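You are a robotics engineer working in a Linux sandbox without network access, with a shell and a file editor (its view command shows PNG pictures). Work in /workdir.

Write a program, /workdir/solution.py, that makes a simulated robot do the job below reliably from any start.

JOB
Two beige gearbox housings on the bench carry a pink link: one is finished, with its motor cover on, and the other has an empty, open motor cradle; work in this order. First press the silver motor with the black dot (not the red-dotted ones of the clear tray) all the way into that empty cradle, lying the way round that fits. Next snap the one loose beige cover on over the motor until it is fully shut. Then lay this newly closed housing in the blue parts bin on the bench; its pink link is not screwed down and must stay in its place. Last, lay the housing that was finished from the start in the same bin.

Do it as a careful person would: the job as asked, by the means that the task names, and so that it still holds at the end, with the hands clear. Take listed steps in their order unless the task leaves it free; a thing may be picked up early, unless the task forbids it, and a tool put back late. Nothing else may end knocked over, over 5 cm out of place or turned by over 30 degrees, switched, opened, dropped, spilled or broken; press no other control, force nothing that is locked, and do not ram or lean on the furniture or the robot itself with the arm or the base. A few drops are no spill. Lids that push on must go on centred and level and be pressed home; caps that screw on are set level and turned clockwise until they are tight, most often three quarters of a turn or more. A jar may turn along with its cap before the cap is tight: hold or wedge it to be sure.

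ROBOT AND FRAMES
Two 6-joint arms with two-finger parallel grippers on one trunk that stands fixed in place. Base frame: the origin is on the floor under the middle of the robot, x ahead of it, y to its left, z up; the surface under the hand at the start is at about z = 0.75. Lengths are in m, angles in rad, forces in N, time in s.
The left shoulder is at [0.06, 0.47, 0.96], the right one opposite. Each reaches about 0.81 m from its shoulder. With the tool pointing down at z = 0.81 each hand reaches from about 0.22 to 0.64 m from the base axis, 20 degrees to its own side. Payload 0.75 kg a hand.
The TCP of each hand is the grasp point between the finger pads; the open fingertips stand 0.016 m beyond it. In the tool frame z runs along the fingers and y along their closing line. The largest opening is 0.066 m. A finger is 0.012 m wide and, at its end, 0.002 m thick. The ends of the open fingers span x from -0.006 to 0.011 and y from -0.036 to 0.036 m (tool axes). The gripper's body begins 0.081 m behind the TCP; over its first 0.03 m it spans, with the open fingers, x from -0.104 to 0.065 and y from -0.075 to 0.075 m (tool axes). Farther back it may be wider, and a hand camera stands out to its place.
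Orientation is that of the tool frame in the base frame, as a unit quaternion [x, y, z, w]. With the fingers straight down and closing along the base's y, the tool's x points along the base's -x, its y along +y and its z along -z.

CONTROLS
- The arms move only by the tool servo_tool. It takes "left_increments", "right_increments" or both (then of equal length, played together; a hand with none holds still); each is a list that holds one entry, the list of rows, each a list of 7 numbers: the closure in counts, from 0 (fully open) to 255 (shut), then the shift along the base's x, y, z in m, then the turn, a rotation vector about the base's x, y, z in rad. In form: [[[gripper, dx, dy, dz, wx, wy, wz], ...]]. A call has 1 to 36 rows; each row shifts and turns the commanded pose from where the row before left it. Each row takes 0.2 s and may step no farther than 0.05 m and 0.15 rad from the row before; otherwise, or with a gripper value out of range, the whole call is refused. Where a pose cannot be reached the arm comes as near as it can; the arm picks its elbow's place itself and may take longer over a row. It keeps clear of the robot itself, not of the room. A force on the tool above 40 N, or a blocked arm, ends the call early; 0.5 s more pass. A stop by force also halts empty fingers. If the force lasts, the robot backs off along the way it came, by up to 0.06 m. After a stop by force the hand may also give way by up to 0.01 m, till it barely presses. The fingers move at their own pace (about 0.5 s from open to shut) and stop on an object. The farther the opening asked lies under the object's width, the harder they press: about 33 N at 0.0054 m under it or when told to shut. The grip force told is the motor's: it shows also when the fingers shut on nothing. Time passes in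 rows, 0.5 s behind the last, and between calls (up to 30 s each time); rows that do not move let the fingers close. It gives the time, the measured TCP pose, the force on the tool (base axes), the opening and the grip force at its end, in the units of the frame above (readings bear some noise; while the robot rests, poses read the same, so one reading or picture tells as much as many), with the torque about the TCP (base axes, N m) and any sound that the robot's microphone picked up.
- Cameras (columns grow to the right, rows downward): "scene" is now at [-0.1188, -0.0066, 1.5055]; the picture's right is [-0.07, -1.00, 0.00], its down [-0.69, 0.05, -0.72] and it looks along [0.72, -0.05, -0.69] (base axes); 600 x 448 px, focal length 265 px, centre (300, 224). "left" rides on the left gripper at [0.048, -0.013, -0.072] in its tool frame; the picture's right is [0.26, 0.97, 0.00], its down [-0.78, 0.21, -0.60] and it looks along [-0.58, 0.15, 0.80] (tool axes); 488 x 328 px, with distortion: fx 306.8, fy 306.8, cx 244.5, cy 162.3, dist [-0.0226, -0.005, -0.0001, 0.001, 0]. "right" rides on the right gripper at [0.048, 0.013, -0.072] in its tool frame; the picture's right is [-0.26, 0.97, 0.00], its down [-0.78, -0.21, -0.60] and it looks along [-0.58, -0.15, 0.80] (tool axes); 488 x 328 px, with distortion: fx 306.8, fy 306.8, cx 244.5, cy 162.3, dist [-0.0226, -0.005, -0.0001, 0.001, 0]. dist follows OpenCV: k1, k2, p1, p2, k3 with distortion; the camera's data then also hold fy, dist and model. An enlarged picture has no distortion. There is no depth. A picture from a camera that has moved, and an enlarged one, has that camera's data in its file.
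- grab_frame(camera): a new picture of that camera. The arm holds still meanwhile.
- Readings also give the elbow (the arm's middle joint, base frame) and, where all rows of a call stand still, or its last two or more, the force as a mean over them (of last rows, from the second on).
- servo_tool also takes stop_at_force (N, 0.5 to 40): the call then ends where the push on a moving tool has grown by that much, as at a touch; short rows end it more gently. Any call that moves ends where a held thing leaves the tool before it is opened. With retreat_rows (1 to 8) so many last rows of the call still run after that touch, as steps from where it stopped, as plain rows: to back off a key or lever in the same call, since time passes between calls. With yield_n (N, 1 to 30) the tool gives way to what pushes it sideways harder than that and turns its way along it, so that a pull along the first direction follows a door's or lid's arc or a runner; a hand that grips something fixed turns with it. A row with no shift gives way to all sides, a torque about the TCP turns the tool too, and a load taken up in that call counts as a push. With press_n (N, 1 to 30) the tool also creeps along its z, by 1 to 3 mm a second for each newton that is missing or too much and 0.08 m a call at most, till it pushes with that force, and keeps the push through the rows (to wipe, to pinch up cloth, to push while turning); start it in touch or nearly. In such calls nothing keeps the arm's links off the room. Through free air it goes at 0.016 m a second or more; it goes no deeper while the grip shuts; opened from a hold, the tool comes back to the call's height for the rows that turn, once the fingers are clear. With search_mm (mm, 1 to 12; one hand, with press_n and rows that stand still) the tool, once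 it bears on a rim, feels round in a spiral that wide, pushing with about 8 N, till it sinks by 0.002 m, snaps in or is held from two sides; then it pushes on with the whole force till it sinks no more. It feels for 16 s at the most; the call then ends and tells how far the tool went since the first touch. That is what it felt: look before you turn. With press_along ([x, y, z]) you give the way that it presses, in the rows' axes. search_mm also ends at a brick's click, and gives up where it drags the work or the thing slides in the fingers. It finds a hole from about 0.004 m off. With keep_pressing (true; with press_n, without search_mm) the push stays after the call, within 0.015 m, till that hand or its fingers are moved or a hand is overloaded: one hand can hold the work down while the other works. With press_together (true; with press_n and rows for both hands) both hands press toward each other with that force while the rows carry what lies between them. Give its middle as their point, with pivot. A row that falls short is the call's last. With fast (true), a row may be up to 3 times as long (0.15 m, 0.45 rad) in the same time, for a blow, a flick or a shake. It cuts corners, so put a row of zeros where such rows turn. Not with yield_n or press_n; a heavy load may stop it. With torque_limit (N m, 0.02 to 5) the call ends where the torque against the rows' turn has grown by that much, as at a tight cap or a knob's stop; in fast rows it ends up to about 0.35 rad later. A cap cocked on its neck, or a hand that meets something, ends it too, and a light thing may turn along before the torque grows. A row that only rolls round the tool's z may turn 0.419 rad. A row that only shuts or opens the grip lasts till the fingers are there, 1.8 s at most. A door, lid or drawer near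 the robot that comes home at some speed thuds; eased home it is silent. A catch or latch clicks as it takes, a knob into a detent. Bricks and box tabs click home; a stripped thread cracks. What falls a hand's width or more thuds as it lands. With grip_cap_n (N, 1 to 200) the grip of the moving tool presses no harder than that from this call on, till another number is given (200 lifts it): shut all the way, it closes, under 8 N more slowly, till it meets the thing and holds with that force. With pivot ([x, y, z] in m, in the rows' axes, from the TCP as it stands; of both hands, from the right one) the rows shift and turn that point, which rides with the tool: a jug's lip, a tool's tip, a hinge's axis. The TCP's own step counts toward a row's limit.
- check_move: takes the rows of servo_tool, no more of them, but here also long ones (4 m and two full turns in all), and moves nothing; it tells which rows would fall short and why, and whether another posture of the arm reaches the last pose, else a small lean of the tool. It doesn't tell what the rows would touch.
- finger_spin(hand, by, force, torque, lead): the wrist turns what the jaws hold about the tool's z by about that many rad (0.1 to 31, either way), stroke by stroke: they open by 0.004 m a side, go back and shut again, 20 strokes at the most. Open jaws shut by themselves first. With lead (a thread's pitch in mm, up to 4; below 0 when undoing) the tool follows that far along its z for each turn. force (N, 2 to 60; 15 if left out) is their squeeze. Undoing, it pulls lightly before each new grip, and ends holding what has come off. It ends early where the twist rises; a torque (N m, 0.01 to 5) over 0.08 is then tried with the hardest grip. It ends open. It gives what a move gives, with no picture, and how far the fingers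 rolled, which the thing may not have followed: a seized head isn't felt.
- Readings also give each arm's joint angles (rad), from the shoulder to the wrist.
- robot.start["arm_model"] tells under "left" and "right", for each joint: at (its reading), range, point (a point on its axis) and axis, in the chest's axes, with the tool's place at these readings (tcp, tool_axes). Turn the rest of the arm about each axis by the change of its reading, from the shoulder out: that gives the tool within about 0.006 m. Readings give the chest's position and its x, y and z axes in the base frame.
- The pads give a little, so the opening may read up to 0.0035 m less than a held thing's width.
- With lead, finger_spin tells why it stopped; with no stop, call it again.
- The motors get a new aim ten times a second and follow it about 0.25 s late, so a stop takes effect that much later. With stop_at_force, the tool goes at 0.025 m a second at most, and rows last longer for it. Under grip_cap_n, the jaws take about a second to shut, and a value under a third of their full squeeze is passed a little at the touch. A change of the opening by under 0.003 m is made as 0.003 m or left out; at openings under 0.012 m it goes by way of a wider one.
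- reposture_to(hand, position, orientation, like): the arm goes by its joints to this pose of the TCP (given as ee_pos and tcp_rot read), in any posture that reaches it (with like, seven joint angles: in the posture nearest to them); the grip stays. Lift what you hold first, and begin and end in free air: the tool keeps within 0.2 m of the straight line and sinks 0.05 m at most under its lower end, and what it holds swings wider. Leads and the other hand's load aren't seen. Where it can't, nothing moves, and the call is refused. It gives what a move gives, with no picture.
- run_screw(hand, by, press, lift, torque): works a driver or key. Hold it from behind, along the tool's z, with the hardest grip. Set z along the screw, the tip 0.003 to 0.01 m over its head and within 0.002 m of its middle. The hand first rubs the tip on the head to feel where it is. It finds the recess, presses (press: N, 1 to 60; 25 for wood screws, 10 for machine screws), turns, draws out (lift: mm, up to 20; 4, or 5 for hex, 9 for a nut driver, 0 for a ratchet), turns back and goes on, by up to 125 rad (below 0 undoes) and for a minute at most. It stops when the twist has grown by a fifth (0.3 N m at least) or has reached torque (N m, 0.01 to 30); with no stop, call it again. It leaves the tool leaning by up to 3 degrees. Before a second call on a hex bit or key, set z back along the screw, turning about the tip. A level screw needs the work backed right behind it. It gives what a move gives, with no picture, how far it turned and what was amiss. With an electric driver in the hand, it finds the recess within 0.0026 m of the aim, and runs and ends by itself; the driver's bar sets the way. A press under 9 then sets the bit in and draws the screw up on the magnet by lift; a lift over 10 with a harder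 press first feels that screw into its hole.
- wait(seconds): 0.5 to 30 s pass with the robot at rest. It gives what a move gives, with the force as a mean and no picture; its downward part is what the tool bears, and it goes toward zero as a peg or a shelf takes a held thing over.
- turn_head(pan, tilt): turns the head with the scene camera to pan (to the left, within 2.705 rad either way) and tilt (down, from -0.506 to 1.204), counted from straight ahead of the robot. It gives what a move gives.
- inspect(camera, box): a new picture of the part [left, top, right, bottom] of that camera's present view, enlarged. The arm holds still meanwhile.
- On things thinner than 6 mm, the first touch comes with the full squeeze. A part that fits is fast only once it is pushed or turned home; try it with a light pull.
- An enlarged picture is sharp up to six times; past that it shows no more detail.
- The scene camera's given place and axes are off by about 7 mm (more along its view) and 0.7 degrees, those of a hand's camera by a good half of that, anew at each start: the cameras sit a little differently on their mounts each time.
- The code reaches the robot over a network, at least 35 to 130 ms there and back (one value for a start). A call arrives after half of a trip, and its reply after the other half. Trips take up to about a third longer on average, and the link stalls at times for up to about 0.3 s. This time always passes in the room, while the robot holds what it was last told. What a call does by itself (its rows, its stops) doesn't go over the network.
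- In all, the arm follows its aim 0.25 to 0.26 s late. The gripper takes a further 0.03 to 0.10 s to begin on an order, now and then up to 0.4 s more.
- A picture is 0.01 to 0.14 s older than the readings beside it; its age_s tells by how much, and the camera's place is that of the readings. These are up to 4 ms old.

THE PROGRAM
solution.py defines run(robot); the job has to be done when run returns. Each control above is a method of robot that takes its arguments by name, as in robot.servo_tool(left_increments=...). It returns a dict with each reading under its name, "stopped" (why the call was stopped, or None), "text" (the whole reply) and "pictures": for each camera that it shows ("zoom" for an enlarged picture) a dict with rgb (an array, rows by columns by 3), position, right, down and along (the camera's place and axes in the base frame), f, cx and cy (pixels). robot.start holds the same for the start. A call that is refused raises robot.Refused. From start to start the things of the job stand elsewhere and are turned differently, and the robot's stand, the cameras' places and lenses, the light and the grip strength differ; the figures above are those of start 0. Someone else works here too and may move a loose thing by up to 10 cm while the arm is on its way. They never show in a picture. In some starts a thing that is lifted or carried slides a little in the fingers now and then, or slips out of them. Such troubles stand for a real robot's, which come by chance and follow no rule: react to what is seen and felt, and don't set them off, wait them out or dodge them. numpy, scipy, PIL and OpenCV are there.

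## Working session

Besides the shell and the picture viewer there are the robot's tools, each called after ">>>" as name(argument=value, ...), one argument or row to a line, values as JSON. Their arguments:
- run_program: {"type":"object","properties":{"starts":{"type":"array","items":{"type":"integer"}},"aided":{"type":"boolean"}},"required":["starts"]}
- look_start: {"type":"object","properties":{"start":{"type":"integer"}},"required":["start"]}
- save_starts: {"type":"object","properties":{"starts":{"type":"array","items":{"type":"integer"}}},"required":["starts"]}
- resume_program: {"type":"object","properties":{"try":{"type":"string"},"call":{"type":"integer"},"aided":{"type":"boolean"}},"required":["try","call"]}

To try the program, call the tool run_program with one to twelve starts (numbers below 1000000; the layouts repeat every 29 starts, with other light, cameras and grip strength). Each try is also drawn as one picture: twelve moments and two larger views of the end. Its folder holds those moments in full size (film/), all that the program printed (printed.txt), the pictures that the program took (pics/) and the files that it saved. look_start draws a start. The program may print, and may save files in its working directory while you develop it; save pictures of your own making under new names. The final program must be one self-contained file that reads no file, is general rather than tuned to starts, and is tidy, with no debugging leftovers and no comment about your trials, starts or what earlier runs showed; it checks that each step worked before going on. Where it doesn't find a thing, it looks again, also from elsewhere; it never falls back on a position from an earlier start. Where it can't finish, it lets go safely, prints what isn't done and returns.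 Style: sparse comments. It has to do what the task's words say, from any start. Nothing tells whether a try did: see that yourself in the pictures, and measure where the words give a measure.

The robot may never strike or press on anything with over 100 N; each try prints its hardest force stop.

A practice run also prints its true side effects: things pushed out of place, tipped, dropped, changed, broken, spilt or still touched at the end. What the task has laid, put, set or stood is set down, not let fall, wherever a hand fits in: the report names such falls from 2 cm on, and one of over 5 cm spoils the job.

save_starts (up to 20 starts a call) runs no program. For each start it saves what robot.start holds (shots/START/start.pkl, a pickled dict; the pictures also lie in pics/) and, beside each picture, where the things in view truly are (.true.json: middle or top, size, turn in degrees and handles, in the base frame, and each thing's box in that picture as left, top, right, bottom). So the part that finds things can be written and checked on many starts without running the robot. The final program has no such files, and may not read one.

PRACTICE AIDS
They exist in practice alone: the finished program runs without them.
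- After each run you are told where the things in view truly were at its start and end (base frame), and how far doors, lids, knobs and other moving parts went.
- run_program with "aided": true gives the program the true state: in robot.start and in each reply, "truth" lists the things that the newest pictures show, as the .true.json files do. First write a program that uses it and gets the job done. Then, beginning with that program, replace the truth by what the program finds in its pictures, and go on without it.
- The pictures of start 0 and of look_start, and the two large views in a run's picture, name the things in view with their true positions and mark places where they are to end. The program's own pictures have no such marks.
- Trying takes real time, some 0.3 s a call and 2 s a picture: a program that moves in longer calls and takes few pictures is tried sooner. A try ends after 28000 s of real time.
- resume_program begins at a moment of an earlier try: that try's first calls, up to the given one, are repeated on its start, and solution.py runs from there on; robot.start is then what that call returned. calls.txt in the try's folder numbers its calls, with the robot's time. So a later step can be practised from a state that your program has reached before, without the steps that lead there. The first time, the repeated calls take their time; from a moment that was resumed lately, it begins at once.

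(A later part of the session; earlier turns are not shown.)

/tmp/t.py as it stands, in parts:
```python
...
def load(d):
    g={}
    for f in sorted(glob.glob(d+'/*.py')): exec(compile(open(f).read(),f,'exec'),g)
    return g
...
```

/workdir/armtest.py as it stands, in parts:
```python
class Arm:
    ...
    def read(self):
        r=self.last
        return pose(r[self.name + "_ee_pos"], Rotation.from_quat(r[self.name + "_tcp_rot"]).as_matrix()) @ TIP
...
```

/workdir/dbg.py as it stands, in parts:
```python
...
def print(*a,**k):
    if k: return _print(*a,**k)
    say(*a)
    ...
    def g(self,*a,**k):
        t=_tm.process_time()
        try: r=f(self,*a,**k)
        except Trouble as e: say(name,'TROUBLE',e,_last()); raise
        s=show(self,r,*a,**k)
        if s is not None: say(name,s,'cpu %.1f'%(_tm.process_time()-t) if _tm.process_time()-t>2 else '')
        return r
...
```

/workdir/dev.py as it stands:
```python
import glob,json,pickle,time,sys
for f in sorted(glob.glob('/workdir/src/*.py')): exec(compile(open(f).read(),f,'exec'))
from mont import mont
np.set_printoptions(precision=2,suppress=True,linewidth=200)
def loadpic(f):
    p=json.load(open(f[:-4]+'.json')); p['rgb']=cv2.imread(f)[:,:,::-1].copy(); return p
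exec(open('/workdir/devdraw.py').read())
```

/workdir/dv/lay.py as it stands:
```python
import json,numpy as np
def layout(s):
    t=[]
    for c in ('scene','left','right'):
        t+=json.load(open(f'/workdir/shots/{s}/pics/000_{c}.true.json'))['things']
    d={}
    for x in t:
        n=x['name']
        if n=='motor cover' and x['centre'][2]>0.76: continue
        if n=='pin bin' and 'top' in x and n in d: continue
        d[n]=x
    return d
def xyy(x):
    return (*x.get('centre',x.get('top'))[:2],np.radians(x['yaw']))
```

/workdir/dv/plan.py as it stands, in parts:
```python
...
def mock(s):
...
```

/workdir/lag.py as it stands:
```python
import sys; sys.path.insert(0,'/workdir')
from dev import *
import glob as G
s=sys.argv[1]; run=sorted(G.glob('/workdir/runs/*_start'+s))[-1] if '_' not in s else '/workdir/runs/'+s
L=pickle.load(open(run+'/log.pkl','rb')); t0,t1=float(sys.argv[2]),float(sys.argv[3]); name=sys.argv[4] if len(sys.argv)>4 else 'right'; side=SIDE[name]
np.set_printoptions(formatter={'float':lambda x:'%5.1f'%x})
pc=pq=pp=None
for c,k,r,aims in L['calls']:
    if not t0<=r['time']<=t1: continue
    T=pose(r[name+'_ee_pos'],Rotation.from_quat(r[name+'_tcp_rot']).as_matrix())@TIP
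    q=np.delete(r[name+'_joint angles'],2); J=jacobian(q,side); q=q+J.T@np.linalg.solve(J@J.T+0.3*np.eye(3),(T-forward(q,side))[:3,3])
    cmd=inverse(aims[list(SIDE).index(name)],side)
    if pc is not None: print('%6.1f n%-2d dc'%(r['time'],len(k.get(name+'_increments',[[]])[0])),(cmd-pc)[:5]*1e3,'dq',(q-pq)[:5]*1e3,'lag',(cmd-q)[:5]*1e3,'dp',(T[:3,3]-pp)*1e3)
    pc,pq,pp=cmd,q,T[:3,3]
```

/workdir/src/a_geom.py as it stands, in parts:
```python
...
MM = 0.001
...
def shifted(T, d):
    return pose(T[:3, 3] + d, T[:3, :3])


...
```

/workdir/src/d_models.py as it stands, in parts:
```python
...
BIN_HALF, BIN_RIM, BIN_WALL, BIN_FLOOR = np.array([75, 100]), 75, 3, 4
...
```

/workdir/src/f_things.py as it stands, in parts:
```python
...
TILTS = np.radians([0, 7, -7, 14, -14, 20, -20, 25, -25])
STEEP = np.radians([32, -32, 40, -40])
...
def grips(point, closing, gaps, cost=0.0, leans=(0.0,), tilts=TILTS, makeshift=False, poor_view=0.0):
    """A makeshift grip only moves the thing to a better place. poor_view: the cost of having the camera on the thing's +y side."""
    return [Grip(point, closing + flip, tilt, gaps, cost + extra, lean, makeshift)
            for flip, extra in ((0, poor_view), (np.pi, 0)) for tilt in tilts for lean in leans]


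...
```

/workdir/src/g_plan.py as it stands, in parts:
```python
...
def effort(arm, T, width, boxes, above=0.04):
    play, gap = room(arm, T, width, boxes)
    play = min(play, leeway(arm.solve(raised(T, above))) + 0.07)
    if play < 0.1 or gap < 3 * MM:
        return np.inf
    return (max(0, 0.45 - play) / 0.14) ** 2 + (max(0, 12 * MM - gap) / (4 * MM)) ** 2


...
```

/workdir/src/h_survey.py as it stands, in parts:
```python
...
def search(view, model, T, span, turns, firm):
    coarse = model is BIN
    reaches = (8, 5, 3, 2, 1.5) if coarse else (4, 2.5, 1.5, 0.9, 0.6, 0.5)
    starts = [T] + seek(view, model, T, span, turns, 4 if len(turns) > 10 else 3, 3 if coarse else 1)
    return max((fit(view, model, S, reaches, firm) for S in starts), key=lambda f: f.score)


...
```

>>> run_program(
  starts=[101,102,103,104,105,106],
)

```text
start 101: the program ran to its end; ended at 606 s after 408 calls; force stops 2, the hardest at 40 N; side effects: none; picture: runs/045_start101/film.png
truly, at the start (base frame, m): black-dotted motor middle [0.406, -0.051, 0.757], turned -70.0 degrees; motor cradle of the housing with a loose link top [0.262, -0.051, 0.752], turned 18.0 degrees; housing with a loose link middle [0.288, -0.08, 0.761], turned 18.0 degrees; pin bin top [0.573, 0.022, 0.754], turned 179.0 degrees; closed motor housing middle [0.344, 0.238, 0.761], turned -97.0 degrees; crank link middle [0.358, 0.223, 0.767], turned -97.0 degrees; motor cover middle [0.385, 0.236, 0.767], turned -97.0 degrees; washer-head screw middle [0.359, 0.233, 0.766], turned -97.0 degrees; motor cover middle [0.42, 0.1, 0.756], turned 90.0 degrees; toy motor middle [0.381, 0.25, 0.759], turned -97.0 degrees; bare housing middle [0.561, 0.246, 0.761], turned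 81.0 degrees; pin bin middle [0.573, 0.022, 0.787], turned 179.0 degrees; crank link middle [0.296, -0.06, 0.767], turned 18.0 degrees; screw tray middle [0.615, 0.375, 0.758], turned 93.0 degrees; reject dish middle [0.54, -0.165, 0.762], turned 90.0 degrees; bare housing middle [0.559, 0.498, 0.761], turned 94.0 degrees
truly, at the end (base frame, m): black-dotted motor middle [0.606, 0.001, 0.763], turned -91.0 degrees; motor cradle of the housing with a loose link top [0.606, 0.001, 0.756], turned -91.0 degrees; housing with a loose link middle [0.57, -0.013, 0.765], turned -91.0 degrees; pin bin top [0.573, 0.02, 0.754], turned 179.0 degrees; closed motor housing middle [0.574, 0.057, 0.765], turned -91.0 degrees; bare housing middle [0.559, 0.498, 0.761], turned 94.0 degrees; bare housing middle [0.564, 0.565, 0.761], turned 87.0 degrees; parts scale middle [0.595, -0.37, 0.759], turned 90.0 degrees; screw tray middle [0.615, 0.375, 0.758], turned 93.0 degrees; ink pad middle [0.575, -0.625, 0.758], turned 90.0 degrees; rubber stamp middle [0.65, -0.52, 0.789], turned -180.0 degrees; bare housing middle [0.561, 0.246, 0.761], turned 81.0 degrees; reject dish middle [0.54, -0.165, 0.762], turned 90.0 degrees; parts scale tare button middle [0.681, -0.315, 0.769], slid to -0.0 (shut 0.0, open 0.002)
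truly, parts that move: parts scale tare button slides from 0 (shut) to 2 (open) mm: -0 at the start, -0 to -0 on the way, -0 at the end

start 102: the program ran to its end; ended at 322 s after 243 calls; force stops 0; side effects: none; picture: runs/045_start102/film.png
truly, at the start (base frame, m): black-dotted motor middle [0.447, -0.157, 0.757], turned -34.0 degrees; motor cradle of the housing with a loose link top [0.248, -0.17, 0.752], turned 78.0 degrees; housing with a loose link middle [0.287, -0.162, 0.761], turned 78.0 degrees; pin bin top [0.577, -0.003, 0.754], turned 5.0 degrees; closed motor housing middle [0.324, 0.194, 0.761], turned -106.0 degrees; crank link middle [0.336, 0.177, 0.767], turned -106.0 degrees; motor cover middle [0.365, 0.185, 0.767], turned -106.0 degrees; washer-head screw middle [0.338, 0.187, 0.766], turned -106.0 degrees; motor cover middle [0.42, 0.05, 0.756], turned 90.0 degrees; toy motor middle [0.363, 0.2, 0.759], turned -106.0 degrees; crank link middle [0.274, -0.145, 0.767], turned 78.0 degrees; bare housing middle [0.561, 0.196, 0.761], turned 81.0 degrees; pin bin middle [0.577, -0.003, 0.787], turned 5.0 degrees; reject dish middle [0.54, -0.215, 0.762], turned 90.0 degrees; marker pen middle [0.61, -0.22, 0.759], turned 102.0 degrees; screw tray middle [0.615, 0.325, 0.758], turned 93.0 degrees
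truly, at the end (base frame, m): black-dotted motor middle [0.268, -0.197, 0.759], turned 93.0 degrees; motor cradle of the housing with a loose link top [0.268, -0.197, 0.752], turned 93.0 degrees; housing with a loose link middle [0.303, -0.18, 0.761], turned 93.0 degrees; pin bin top [0.577, -0.003, 0.754], turned 5.0 degrees; closed motor housing middle [0.324, 0.194, 0.761], turned -106.0 degrees; motor cover middle [0.262, -0.185, 0.767], turned 93.0 degrees; crank link middle [0.287, -0.167, 0.767], turned 92.0 degrees; bare housing middle [0.559, 0.448, 0.761], turned 94.0 degrees; bare housing middle [0.564, 0.515, 0.761], turned 87.0 degrees; toy motor middle [0.363, 0.2, 0.759], turned -106.0 degrees; washer-head screw middle [0.338, 0.187, 0.766], turned -106.0 degrees; parts scale middle [0.595, -0.42, 0.759], turned 90.0 degrees; motor cover middle [0.365, 0.185, 0.767], turned -106.0 degrees; crank link middle [0.336, 0.177, 0.767], turned -106.0 degrees; reject dish middle [0.54, -0.215, 0.762], turned 90.0 degrees; rubber stamp middle [0.65, -0.57, 0.789], turned -180.0 degrees
truly, parts that move: parts scale tare button slides from 0 (shut) to 2 (open) mm: -0 at the start, -0 to -0 on the way, -0 at the end

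start 103: the program ran to its end; ended at 538 s after 347 calls; force stops 0; side effects: none; picture: runs/045_start103/film.png
truly, at the start (base frame, m): black-dotted motor middle [0.268, 0.008, 0.757], turned -152.0 degrees; motor cradle of the housing with a loose link top [0.316, -0.126, 0.752], turned 27.0 degrees; housing with a loose link middle [0.346, -0.151, 0.761], turned 27.0 degrees; pin bin top [0.533, 0.079, 0.754], turned -105.0 degrees; closed motor housing middle [0.277, 0.187, 0.761], turned -155.0 degrees; crank link middle [0.351, -0.13, 0.767], turned 27.0 degrees; reject dish middle [0.49, -0.165, 0.762], turned 90.0 degrees; motor cover middle [0.297, 0.151, 0.767], turned -155.0 degrees; motor cover middle [0.37, 0.1, 0.756], turned 90.0 degrees; marker pen middle [0.56, -0.17, 0.759], turned 102.0 degrees; pin bin middle [0.533, 0.079, 0.787], turned -105.0 degrees; bare housing middle [0.511, 0.246, 0.761], turned 81.0 degrees; toy motor middle [0.675, -0.118, 0.772], turned 92.0 degrees; toy motor middle [0.675, -0.144, 0.772], turned 91.0 degrees; parts scale middle [0.545, -0.37, 0.759], turned 90.0 degrees; toy motor middle [0.676, -0.168, 0.772], turned 93.0 degrees
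truly, at the end (base frame, m): motor cradle of the housing with a loose link top [0.501, 0.047, 0.756], turned 164.0 degrees; housing with a loose link middle [0.495, 0.086, 0.765], turned 164.0 degrees; pin bin top [0.532, 0.079, 0.754], turned -106.0 degrees; closed motor housing middle [0.564, 0.073, 0.765], turned 165.0 degrees; bare housing middle [0.509, 0.498, 0.761], turned 94.0 degrees; bare housing middle [0.514, 0.565, 0.761], turned 87.0 degrees; washer-head screw middle [0.534, 0.377, 0.756], turned 148.0 degrees; parts scale middle [0.545, -0.37, 0.759], turned 90.0 degrees; washer-head screw middle [0.535, 0.342, 0.756], turned -58.0 degrees; washer-head screw middle [0.551, 0.362, 0.756], turned -102.0 degrees; washer-head screw middle [0.532, 0.32, 0.756], turned -8.0 degrees; screw tray middle [0.565, 0.375, 0.758], turned 93.0 degrees; ink pad middle [0.525, -0.625, 0.758], turned 90.0 degrees; rubber stamp middle [0.6, -0.52, 0.789], turned -180.0 degrees; bare housing middle [0.511, 0.246, 0.761], turned 81.0 degrees; reject dish middle [0.49, -0.165, 0.762], turned 90.0 degrees
truly, parts that move: parts scale tare button slides from 0 (shut) to 2 (open) mm: -0 at the start, -0 to -0 on the way, -0 at the end

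start 104: the program ran to its end; ended at 501 s after 324 calls; force stops 0; side effects: none; picture: runs/045_start104/film.png
truly, at the start (base frame, m): black-dotted motor middle [0.361, 0.115, 0.757], turned -140.0 degrees; motor cradle of the housing with a loose link top [0.361, -0.206, 0.752], turned -121.0 degrees; housing with a loose link middle [0.323, -0.201, 0.761], turned -121.0 degrees; pin bin top [0.57, -0.01, 0.754], turned 90.0 degrees; closed motor housing middle [0.36, 0.301, 0.761], turned 151.0 degrees; crank link middle [0.33, -0.221, 0.767], turned -121.0 degrees; motor cover middle [0.343, 0.264, 0.767], turned 151.0 degrees; reject dish middle [0.54, -0.165, 0.762], turned 90.0 degrees; motor cover middle [0.42, 0.1, 0.756], turned 90.0 degrees; toy motor middle [0.357, 0.262, 0.759], turned 151.0 degrees; washer-head screw middle [0.35, 0.289, 0.766], turned 151.0 degrees; crank link middle [0.34, 0.294, 0.767], turned 151.0 degrees; pin bin middle [0.57, -0.01, 0.787], turned 90.0 degrees; marker pen middle [0.61, -0.17, 0.759], turned 102.0 degrees; bare housing middle [0.561, 0.246, 0.761], turned 81.0 degrees; parts scale middle [0.595, -0.37, 0.759], turned 90.0 degrees
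truly, at the end (base frame, m): black-dotted motor middle [0.547, -0.045, 0.763], turned 179.0 degrees; motor cradle of the housing with a loose link top [0.547, -0.045, 0.756], turned 180.0 degrees; housing with a loose link middle [0.532, -0.009, 0.765], turned 180.0 degrees; pin bin top [0.569, -0.008, 0.754], turned 90.0 degrees; closed motor housing middle [0.6, -0.003, 0.765], turned 179.0 degrees; bare housing middle [0.559, 0.497, 0.761], turned 94.0 degrees; bare housing middle [0.564, 0.565, 0.761], turned 87.0 degrees; parts scale middle [0.595, -0.37, 0.759], turned 90.0 degrees; screw tray middle [0.615, 0.375, 0.758], turned 93.0 degrees; ink pad middle [0.575, -0.625, 0.758], turned 90.0 degrees; bare housing middle [0.561, 0.246, 0.761], turned 81.0 degrees; rubber stamp middle [0.65, -0.52, 0.789], turned -180.0 degrees; reject dish middle [0.54, -0.165, 0.762], turned 90.0 degrees; screwdriver power supply middle [0.58, 0.79, 0.78], turned 90.0 degrees
truly, parts that move: parts scale tare button slides from 0 (shut) to 2 (open) mm: -0 at the start, -0 to -0 on the way, -0 at the end

start 105: the program ran to its end; ended at 509 s after 323 calls; force stops 0; side effects: none; picture: runs/045_start105/film.png
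truly, at the start (base frame, m): black-dotted motor middle [0.341, 0.013, 0.757], turned 52.0 degrees; motor cradle of the housing with a loose link top [0.329, -0.159, 0.752], turned -65.0 degrees; housing with a loose link middle [0.303, -0.189, 0.761], turned -65.0 degrees; pin bin top [0.57, -0.06, 0.754], turned 90.0 degrees; closed motor housing middle [0.322, 0.256, 0.761], turned 3.0 degrees; crank link middle [0.324, -0.194, 0.767], turned -65.0 degrees; motor cover middle [0.42, 0.05, 0.756], turned 90.0 degrees; washer-head screw middle [0.325, 0.272, 0.766], turned 3.0 degrees; crank link middle [0.335, 0.273, 0.767], turned 3.0 degrees; motor cover middle [0.317, 0.297, 0.767], turned 3.0 degrees; toy motor middle [0.305, 0.291, 0.759], turned 3.0 degrees; bare housing middle [0.561, 0.196, 0.761], turned 81.0 degrees; reject dish middle [0.54, -0.215, 0.762], turned 90.0 degrees; pin bin middle [0.57, -0.06, 0.787], turned 90.0 degrees; marker pen middle [0.61, -0.22, 0.759], turned 102.0 degrees
truly, at the end (base frame, m): black-dotted motor middle [0.547, -0.098, 0.763], turned 180.0 degrees; motor cradle of the housing with a loose link top [0.547, -0.098, 0.756], turned 180.0 degrees; housing with a loose link middle [0.532, -0.062, 0.765], turned 180.0 degrees; pin bin top [0.569, -0.059, 0.754], turned 90.0 degrees; closed motor housing middle [0.606, -0.062, 0.765], turned 0.0 degrees; bare housing middle [0.559, 0.447, 0.761], turned 94.0 degrees; bare housing middle [0.564, 0.515, 0.761], turned 87.0 degrees; parts scale middle [0.595, -0.42, 0.759], turned 90.0 degrees; reject dish middle [0.54, -0.215, 0.762], turned 90.0 degrees; screw tray middle [0.615, 0.325, 0.758], turned 93.0 degrees; rubber stamp middle [0.65, -0.57, 0.789], turned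 -180.0 degrees; ink pad middle [0.575, -0.675, 0.758], turned 90.0 degrees; bare housing middle [0.561, 0.196, 0.761], turned 81.0 degrees; screwdriver power supply middle [0.58, 0.74, 0.78], turned 90.0 degrees; marker pen middle [0.61, -0.22, 0.759], turned 102.0 degrees
truly, parts that move: parts scale tare button slides from 0 (shut) to 2 (open) mm: -0 at the start, -0 to -0 on the way, -0 at the end

start 106: the program ran to its end; ended at 544 s after 354 calls; force stops 0; side effects: none; picture: runs/045_start106/film.png
truly, at the start (base frame, m): black-dotted motor middle [0.384, -0.065, 0.757], turned -10.0 degrees; motor cradle of the housing with a loose link top [0.254, -0.139, 0.752], turned 100.0 degrees; housing with a loose link middle [0.287, -0.118, 0.761], turned 100.0 degrees; pin bin top [0.517, -0.006, 0.754], turned 86.0 degrees; closed motor housing middle [0.257, 0.264, 0.761], turned 160.0 degrees; reject dish middle [0.49, -0.215, 0.762], turned 90.0 degrees; pin bin middle [0.517, -0.006, 0.787], turned 86.0 degrees; marker pen middle [0.56, -0.22, 0.759], turned 102.0 degrees; motor cover middle [0.37, 0.05, 0.756], turned 90.0 degrees; motor cover middle [0.245, 0.224, 0.767], turned 160.0 degrees; bare housing middle [0.511, 0.196, 0.761], turned 81.0 degrees; toy motor middle [0.675, -0.168, 0.772], turned 92.0 degrees; toy motor middle [0.675, -0.194, 0.772], turned 91.0 degrees; toy motor middle [0.676, -0.218, 0.772], turned 93.0 degrees; toy motor middle [0.677, -0.243, 0.772], turned 92.0 degrees; screw tray middle [0.565, 0.325, 0.758], turned 93.0 degrees
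truly, at the end (base frame, m): motor cradle of the housing with a loose link top [0.492, -0.046, 0.756], turned 176.0 degrees; housing with a loose link middle [0.479, -0.009, 0.765], turned 176.0 degrees; pin bin top [0.516, -0.006, 0.754], turned 86.0 degrees; closed motor housing middle [0.553, -0.011, 0.765], turned -4.0 degrees; bare housing middle [0.509, 0.448, 0.761], turned 94.0 degrees; bare housing middle [0.514, 0.515, 0.761], turned 87.0 degrees; parts scale middle [0.545, -0.42, 0.759], turned 90.0 degrees; steel pin middle [0.535, 0.37, 0.755], turned 95.0 degrees; rubber stamp middle [0.6, -0.57, 0.789], turned -180.0 degrees; screw tray middle [0.565, 0.325, 0.758], turned 93.0 degrees; ink pad middle [0.526, -0.675, 0.758], turned 90.0 degrees; reject dish middle [0.49, -0.215, 0.762], turned 90.0 degrees; parts scale tare button middle [0.631, -0.365, 0.769], slid to -0.0 (shut 0.0, open 0.002); bare housing middle [0.511, 0.196, 0.761], turned 81.0 degrees; screwdriver power supply middle [0.53, 0.74, 0.78], turned 90.0 degrees; marker pen middle [0.56, -0.22, 0.759], turned 102.0 degrees
truly, parts that move: parts scale tare button slides from 0 (shut) to 2 (open) mm: -0 at the start, -0 to -0 on the way, -0 at the end
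```

```bash
cd /workdir && python3 sm.py 101 102 103 104 105 106
```

```text
== 101 606 s: 116:T-mot 
  131 seat_motor TROUBLE the motor sits too deep in the fingers v24 MOTOR 0.95/199 HOUSING_OPEN 0.87/90 rel(0.0227 754.8) Lr 179:T-mot g(-0.3 0.6 6.1 y-0.2) tips(12.8 24.8 763.1) rel(0.0227 764.7) ex-m(0. 0.1 0.7 p-0.1 0.98/237) <snap> ex-m(0. 0.2 -0.6 p0.1 0.96/253) 275:T-cov Ll 308:T-cov ex-c(-0.2 0. -0.6 p1. 1.00/67) <snap> ex-c(-0. 0.3 -0.8 p1.1 0.96/82) 372:T-blu slide 417:T-hou 
  425 stow_fresh TROUBLE the right arm stopped: stopped in row 35 (right hand): the force on the tool passed its lim Lr 497:T-hou Lr 549:T-fin Ll 590:T-blu slide
== 102 256 s: 91:T-hou Lr 115:T-mot g(-1. 0.4 5.5 y-0.2) tips(13.0 25.4 763.8) rel(0.0228 763.9) ex-m(-0.1 0.2 0.5 p-0. 0.92/283) <snap> ex-m(0.1 -0.1 -1. p-0.4 0.93/295) 183:T-cov Ll 216:T-cov ex-c(-0.1 -0.8 -1.1 p0.3 1.00/86) <snap> ex-c(-0.1 0.1 -0.8 p0.2 1.00/86) 
  256 take TROUBLE there is no way to move the blue bin v47 HOUSING_SHUT 0.92/512 HOUSING_OPEN 0.54/530 
  256.0 Not done: lay the newly closed housing in the bin; lay the finished housing in the bin; put th
== 103 538 s: 
  88 sight TROUBLE the motor is not where it was v21 MOTOR 0.24/229 125:T-mot g(1.1 0.3 5.8 y-1.1) tips(14.1 23.8 764.5) rel(0.0229 764.5) ex-m(-0. 0.3 0.4 p0.1 0.96/226) <snap> ex-m(0.1 0.3 -0.6 p0. 0.97/253) 197:T-cov Ll 237:T-cov ex-c(-0.4 -0.4 -0.7 p0.3 0.92/79) <snap> ex-c(0.1 0. -0.5 p0.4 0.95/77) 303:T-blu slide 339:T-hou Lr 378:T-hou Lr 417:T-hou Ll 476:T-fin Ll 524:T-blu slide
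== 104 501 s: 
  80 sight TROUBLE the motor is not where it was v20 MOTOR 0.27/223 109:T-mot rel(0.0227 757.8) Ll 147:T-mot 
  149 seat_motor TROUBLE the right arm stopped: stopped in row 5 (right hand): the held thing left the tool; the com rel(0.023 788.5) 183:T-mot g(0.7 0.7 6.6 y-0.2) tips(13.6 24.1 764.5) rel(0.0229 765.5) ex-m(0.1 0. 0.4 p0.1 0.90/303) <snap> ex-m(0.1 0.1 -0.8 p0.3 0.93/291) 261:T-cov Ll 294:T-cov ex-c(-0.5 0. -0.7 p0.1 0.98/88) <snap> ex-c(-0.1 -0.1 -0.5 p-0.1 0.95/87) 361:T-blu slide 389:T-hou Lr 438:T-fin Ll 484:T-blu slide
== 105 509 s: 99:T-mot g(0.5 0.3 6.4 y-0.3) tips(14.2 24.1 766.7) rel(0.0227 766.6) ex-m(-0. 0.1 0.9 p0.1 0.94/232) <snap> ex-m(-0.1 0.3 -0.4 p0.7 0.94/250) 169:T-cov Ll 213:T-cov ex-c(0.4 -0.6 -0.9 p-0.6 1.00/82) <snap> ex-c(0.1 0.1 -0.9 p-0.7 0.98/81) 287:T-blu slide 314:T-hou Lr 370:T-fin Ll 411:T-fin Ll 453:T-fin Lr 494:T-blu slide
== 106 543 s: 93:T-hou Lr 130:T-mot Lr 170:T-mot g(-1.8 0.3 8.1 y0.8) out g(1.5 -0. 7.3 y-1.3) out g(-1.6 0.1 6.5 y-0.1) tips(15.9 25.9 766.2) rel(0.0227 766.2) ex-m(0.1 0.2 0.5 p-0.1 0.94/311) <snap> ex-m(-0. -0.2 -1.1 p-0.5 0.93/306) 282:T-cov Ll 317:T-cov ex-c(0.5 -0.5 -0.4 p0.6 1.00/58) <snap> ex-c(0.1 0. -0.7 p0.7 1.00/66) 398:T-blu slide 433:T-hou Lr 489:T-fin Ll 527:T-blu slide
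```

View /workdir/v/a.png

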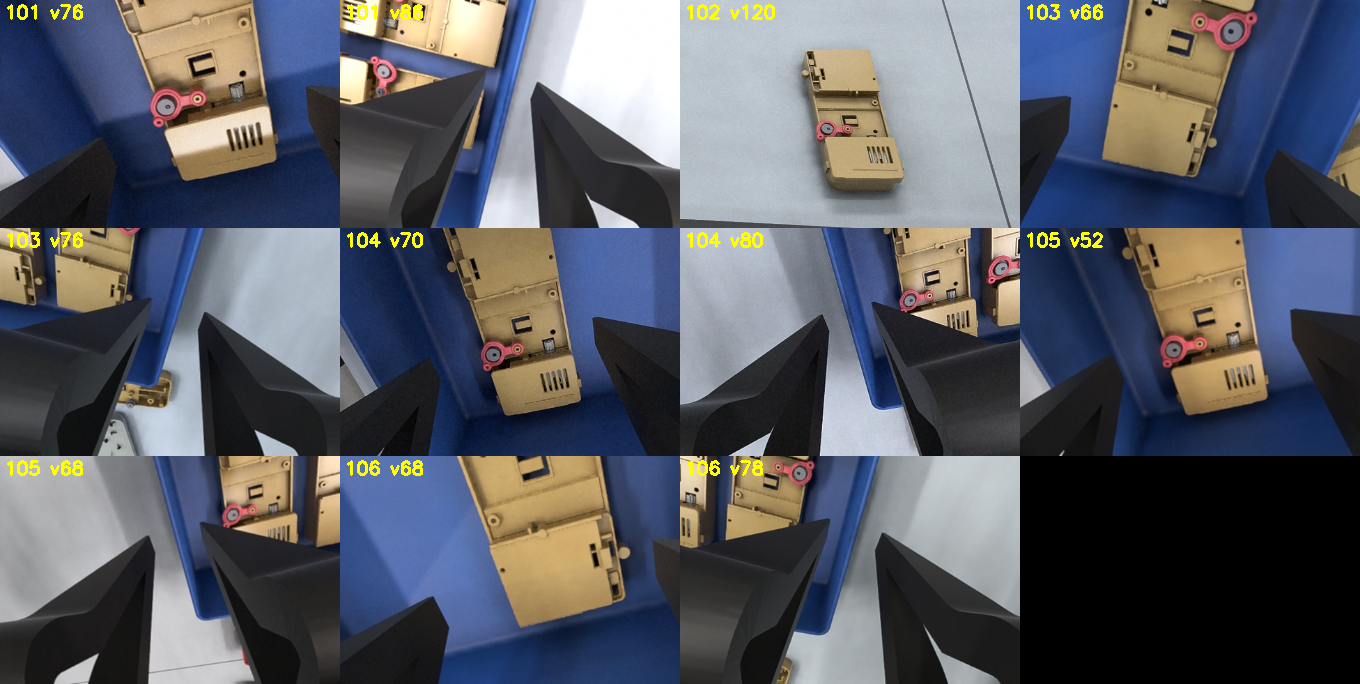

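```bash
cd /workdir && grep -A12 "snap_cover DONE" runs/045_start102/log.txt | cut -c1-170; grep true_up runs/045_start102/log.txt | cut -c1-150; echo; sed -n '/fetch_bin DONE/,/recover DONE/p' runs/045_start101/log.txt | head -24 | cut -c1-220; python3 lag.py 045_start101 417 445 | cut -c1-170
```

```text
 249.5 snap_cover DONE cpu 6.1
 256.0 identify blue bin True (606.7 -21.4 750.0 | 4.5 t0.0) v45 BIN 0.98/357 
 256.0 identify finished housing True (344.2 186.2 750.0 | -106.1 t0.0) v46 HOUSING_SHUT 0.90/512 HOUSING_OPEN 0.54/530 
 256.0 identify housing with the loose link True (320.5 -201.7 750.0 | 92.1 t0.0) v47 HOUSING_SHUT 0.92/512 HOUSING_OPEN 0.54/530 
 256.0 take TROUBLE there is no way to move the blue bin v47 HOUSING_SHUT 0.92/512 HOUSING_OPEN 0.54/530
 256.0 slide_bin TROUBLE there is no way to move the blue bin v47 HOUSING_SHUT 0.92/512 HOUSING_OPEN 0.54/530
 256.0 fetch_bin TROUBLE there is no way to move the blue bin v47 HOUSING_SHUT 0.92/512 HOUSING_OPEN 0.54/530
 256.0 stow_fresh TROUBLE there is no way to move the blue bin v47 HOUSING_SHUT 0.92/512 HOUSING_OPEN 0.54/530
 256.0 there is no way to move the blue bin
 256.0 identify blue bin True (606.7 -21.4 750.0 | 4.5 t0.0) v49 BIN 0.98/357 
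 256.0 identify finished housing True (344.2 186.2 750.0 | -106.1 t0.0) v50 HOUSING_SHUT 0.91/512 HOUSING_OPEN 0.56/530 
 256.0 identify housing with the loose link True (320.4 -201.7 750.0 | 92.1 t0.0) v51 HOUSING_SHUT 0.91/512 HOUSING_OPEN 0.53/530 
 256.0 recover DONE cpu 2.3
  43.3 true_up right [-0.16  0.07 -0.15 -2.69 -1.92  0.  ] [  2.92 -11.07  -0.64] 
  71.8 true_up left [ 0.35 -0.31  0.05 -1.13 -0.44  0.28] [15.2  -9.93 -1.25] 

 381.9 fetch_bin DONE cpu 2.3
 381.9 glance (438.5 19.5 750.0 | 179.5 t0.4) v58 BIN 0.48/357 
 381.9 route housing  right cost 5.4 tilt 14 mk 0 w52 -> (427.4 -19.6 754.0 | -90.2 t0.0) last=True 
 394.9 sight right blue bin (436.5 21.3 750.0 | 179.8 t0.0) v59 BIN 1.00/49 
 394.9 route housing  right cost 6.0 tilt 14 mk 0 w52 -> (432.4 -13.7 754.0 | -90.2 t0.0) last=True 
 406.2 sight right housing  (286.1 -95.4 749.9 | 19.5 t0.3) v60 HOUSING_SHUT 0.93/231 
 407.6 sight right housing  (286.2 -95.2 749.8 | 19.5 t0.2) v61 HOUSING_SHUT 0.88/214 
 417.9 take housing  width 0.051 hold (-0.5 -10.9 4.4 | -91.8 t14.0) 
 425.5 !! stopped in row 35 (right hand): the force on the tool passed its limit at 40 N (the readings are from after the stop); the commanded pose is now the measured one []
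 425.5 stow_fresh TROUBLE the right arm stopped: stopped in row 35 (right hand): the force on the tool passed its limit at 40 N (the readings are from after the stop); the commanded pose is now the measured one v61 HOUSI
 425.5 the right arm stopped: stopped in row 35 (right hand): the force on the tool passed its limit at 40 N (the readings are from after the stop); the commanded pose is now the measured one
 458.9 let_go 0.057 z 755.3 
 461.0 lay right (286.2 -95.2 750.0 | 19.5 t0.0) 
 467.0 identify blue bin True (433.5 17.8 750.0 | 179.4 t0.0) v63 BIN 0.77/357 
 467.0 identify finished housing True (337.9 233.8 750.0 | -96.9 t0.0) v64 HOUSING_SHUT 0.91/512 HOUSING_OPEN 0.54/530 
 467.0 identify housing with the loose link True (285.6 -94.4 750.0 | 18.9 t0.0) v65 HOUSING_SHUT 0.94/509 HOUSING_OPEN 0.56/527 
 467.0 recover DONE cpu 2.8
 467.0 fetch_bin DONE cpu 2.6
 467.0 glance (432.1 16.3 750.0 | 179.6 t1.7) v70 BIN 0.59/357 
 467.0 route housing  right cost 6.0 tilt -7 mk 0 w52 -> (429.1 -17.2 754.0 | -90.6 t0.0) last=True 
 479.6 sight right blue bin (438.6 20.4 750.0 | 179.5 t0.3) v71 BIN 1.00/84 
 479.6 route housing  right cost 6.8 tilt -7 mk 0 w52 -> (434.2 -14.4 754.0 | -90.5 t0.0) last=True 
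 485.2 sight right housing  (285.2 -93.4 749.8 | 19.4 t0.1) v72 HOUSING_SHUT 0.90/423 
 492.6 sight right housing  (285.4 -93.1 749.8 | 19.5 t0.1) v73 HOUSING_SHUT 0.91/347 
 425.5 n36 dc [ 79.4 303.8 -975.3 -564.9 635.1] dq [ 97.9 453.6 -1216.7 -512.7 1042.1] lag [-21.2 -138.3 219.7 -36.2 -406.6] dp [ 96.2  67.0  91.7]
 427.2 n5  dc [ 21.0 132.3 -281.0  51.3 447.4] dq [ -1.1   5.5 -64.1  13.9  47.2] lag [  0.9 -11.6   2.8   1.1  -6.3] dp [ -0.4   4.1  15.1]
 433.8 n30 dc [-97.9 -650.0 1202.2 430.9 -842.3] dq [-98.7 -646.0 1165.9 418.8 -782.2] lag [  1.6 -15.5  39.1  13.2 -66.5] dp [-89.2 -65.0  -2.9]
 434.7 n2  dc [  0.0  -0.0  46.4   0.0 -50.3] dq [  0.2   0.1  41.5   0.0 -44.7] lag [  1.5 -15.6  44.1  13.2 -72.1] dp [ -3.0  -5.6 -10.7]
 435.7 n2  dc [  0.0  -0.0  -3.0  -0.0  -0.0] dq [ -1.5  -0.2   1.5   1.2  -0.2] lag [  2.9 -15.4  39.6  11.9 -71.9] dp [  0.0  -0.1  -0.2]
 436.8 n3  dc [  1.8 -11.7 -21.6  -1.7  25.7] dq [  2.0 -13.4  -9.3  -5.1  20.3] lag [  2.8 -13.7  27.2  15.3 -66.5] dp [ -0.4   0.4   7.6]
 437.7 n2  dc [ -0.0  -0.0  26.6   0.0 -34.4] dq [ -0.2  -0.0   4.9  -2.1 -20.1] lag [  3.0 -13.6  48.9  17.4 -80.8] dp [  2.4   1.3  -1.1]
 438.7 n2  dc [  0.0   0.0   1.5  -0.0  -4.0] dq [  0.2  -0.0   6.8   2.1 -14.1] lag [  2.8 -13.6  43.6  15.3 -70.7] dp [  0.3   0.7  -1.6]
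 439.6 n2  dc [  0.0   0.0   1.5   0.0  -0.0] dq [ -0.1  -0.1   4.9  -2.0  -2.0] lag [  2.9 -13.6  40.2  17.3 -68.7] dp [ -0.5  -1.4  -1.3]
 440.6 n2  dc [  0.0   0.0   1.5   0.0   0.0] dq [  0.0   0.1   0.1  -0.0   0.1] lag [  2.9 -13.6  41.5  17.3 -68.7] dp [ -0.1  -0.1  -0.1]
 441.5 n2  dc [  0.0   0.0   1.5  -0.0   0.0] dq [ -0.1  -0.2   1.8   2.0  -4.1] lag [  3.0 -13.4  41.3  15.3 -64.6] dp [  0.1   0.4  -0.1]
 442.5 n2  dc [  0.0   0.0   1.5   0.0  -0.0] dq [ -0.1   0.1   0.2   1.9   0.1] lag [  3.1 -13.5  42.5  13.4 -64.8] dp [ -0.3  -0.1  -0.1]
 443.4 n2  dc [  0.0   0.0   1.5  -0.0   0.0] dq [ -0.0   0.1   0.2  -0.0   0.1] lag [  3.1 -13.6  43.8  13.4 -64.9] dp [ -0.1  -0.2  -0.1]
 444.4 n2  dc [  0.0   0.0   1.5  -0.0  -0.0] dq [ -0.1  -0.4   2.5   0.0  -0.2] lag [  3.2 -13.2  42.8  13.4 -64.7] dp [ -0.3  -0.5  -0.3]
```

```bash
cd /workdir && python3 - <<'E'
import glob,pickle,re,numpy as np
np.set_printoptions(precision=2,suppress=True,linewidth=200)
for d in sorted(glob.glob('runs/0[34]*_start*')):
    try: txt=open(d+'/log.txt').read()
    except: continue
    if 'passed its limit' not in txt: continue
    L=pickle.load(open(d+'/log.pkl','rb'))
    for i,(c,k,r,a) in enumerate(L['calls']):
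        if r.get('stopped') and 'force' in r['stopped']:
            n='left' if 'left hand' in r['stopped'] else 'right'
            print(d[5:],r['time'],re.search(r'row \d+',r['stopped']).group(),'/',len(k[n+'_increments'][0]),n,'pos',np.array(r[n+'_ee_pos']),'q',np.delete(r[n+'_joint angles'],2),'F',r[n+'_force'])
            if d.endswith('101'): print('   ',r['text'][:330].replace('\n',' | '))
E
cat > /tmp/r.py <<'E'
exec(open('/workdir/dv/plan.py').read().split("if __name__")[0])
for s in range(29):
    job=mock(s); o=[]
    for offs,tilts in (((0,),TILTS),((0,),np.r_[TILTS,STEEP[:2]]),((0,25,-25),TILTS),((0,25,-25),np.r_[TILTS,STEEP[:2]])):
        x,y=BIN_HALF
        W=[((sg*(x-1.5),d),0) for sg in(-1,1) for d in offs]+[((d,sg*(y-1.5)),np.pi/2) for sg in(-1,1) for d in offs]
        G=[g for p,c in W for g in grips((*p,BIN_RIM-16),c,(3,30,24),tilts=tilts) if job.bin.T[0,:3]@g.G[:3,3]<-0.05]
        m=-1
        for dx in range(0,120,5):
            B=shifted(job.bin.T,(dx*MM,0,0))
            if not any(effort(a,B@g.G,0.03,[])<np.inf for a in job.arms for g in G): break
            m=dx
        o.append(m)
    if o[0]<45: print(s,o)
E
python3 /tmp/r.py
```

```text
037_start69 322.6 row 2 / 2 right pos [0.39 0.04 0.85] q [ 1.06  1.03  0.61 -0.22  1.42 -2.04] F [11.1, 19.7, 2.0]
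037_start69 383.6 row 2 / 2 right pos [0.39 0.04 0.85] q [ 1.06  1.02  0.62 -0.21  1.4  -2.03] F [7.1, 12.3, 1.2]
037_start69 451.4 row 2 / 2 right pos [0.4  0.03 0.85] q [ 1.05  1.    0.65 -0.21  1.38 -2.05] F [11.1, 19.3, 2.3]
037_start69 524.9 row 2 / 2 right pos [0.4  0.04 0.86] q [ 1.06  1.01  0.62 -0.22  1.4  -2.05] F [2.2, 4.6, 0.4]
037_start69 592.6 row 2 / 2 right pos [0.4  0.04 0.86] q [ 1.05  1.    0.63 -0.21  1.4  -2.04] F [9.4, 17.7, 1.8]
037_start69 666.9 row 2 / 2 right pos [0.4  0.04 0.86] q [ 1.06  1.01  0.62 -0.22  1.41 -2.05] F [10.1, 18.2, 2.7]
045_start101 425.5 row 35 / 36 right pos [ 0.39 -0.03  0.86] q [ 1.01  1.    0.64 -0.23  1.7  -0.89] F [10.4, 17.0, 2.1]
    time: 425.5 | left_ee_pos: [0.3022, 0.4725, 0.9352] | left_tcp_rot: [0.434, 0.901, 0.016, -0.023] | left_force: [-1.0, -0.6, -0.6] | left_ft_torque: [-0.02, -0.17, 0.0] | left_width: 0.0238 | left_grip_force: 0.0 | left_joint angles: [0.03, -0.269, 0.0, 2.29, -0.054, 1.152, -0.846] | left_elbow: [0.0381, 0.471, 1.265] | right_ee_pos: [0.3862, -0.
045_start101 504.4 row 2 / 2 right pos [ 0.43 -0.01  0.85] q [ 0.96  1.    0.65 -0.18  1.48  0.97] F [0.3, -0.2, 3.1]
    time: 504.4 | left_ee_pos: [0.302, 0.4726, 0.935] | left_tcp_rot: [0.434, 0.901, 0.016, -0.025] | left_force: [-0.5, -0.4, -0.3] | left_ft_torque: [-0.02, 0.03, -0.01] | left_width: 0.0238 | left_grip_force: 0.0 | left_joint angles: [0.03, -0.267, 0.0, 2.288, -0.054, 1.154, -0.846] | left_elbow: [0.0381, 0.471, 1.265] | right_ee_pos: [0.4276, -0.
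0 [15, 25, 25, 35]
14 [30, 45, 45, 65]
15 [10, 30, 30, 50]
```

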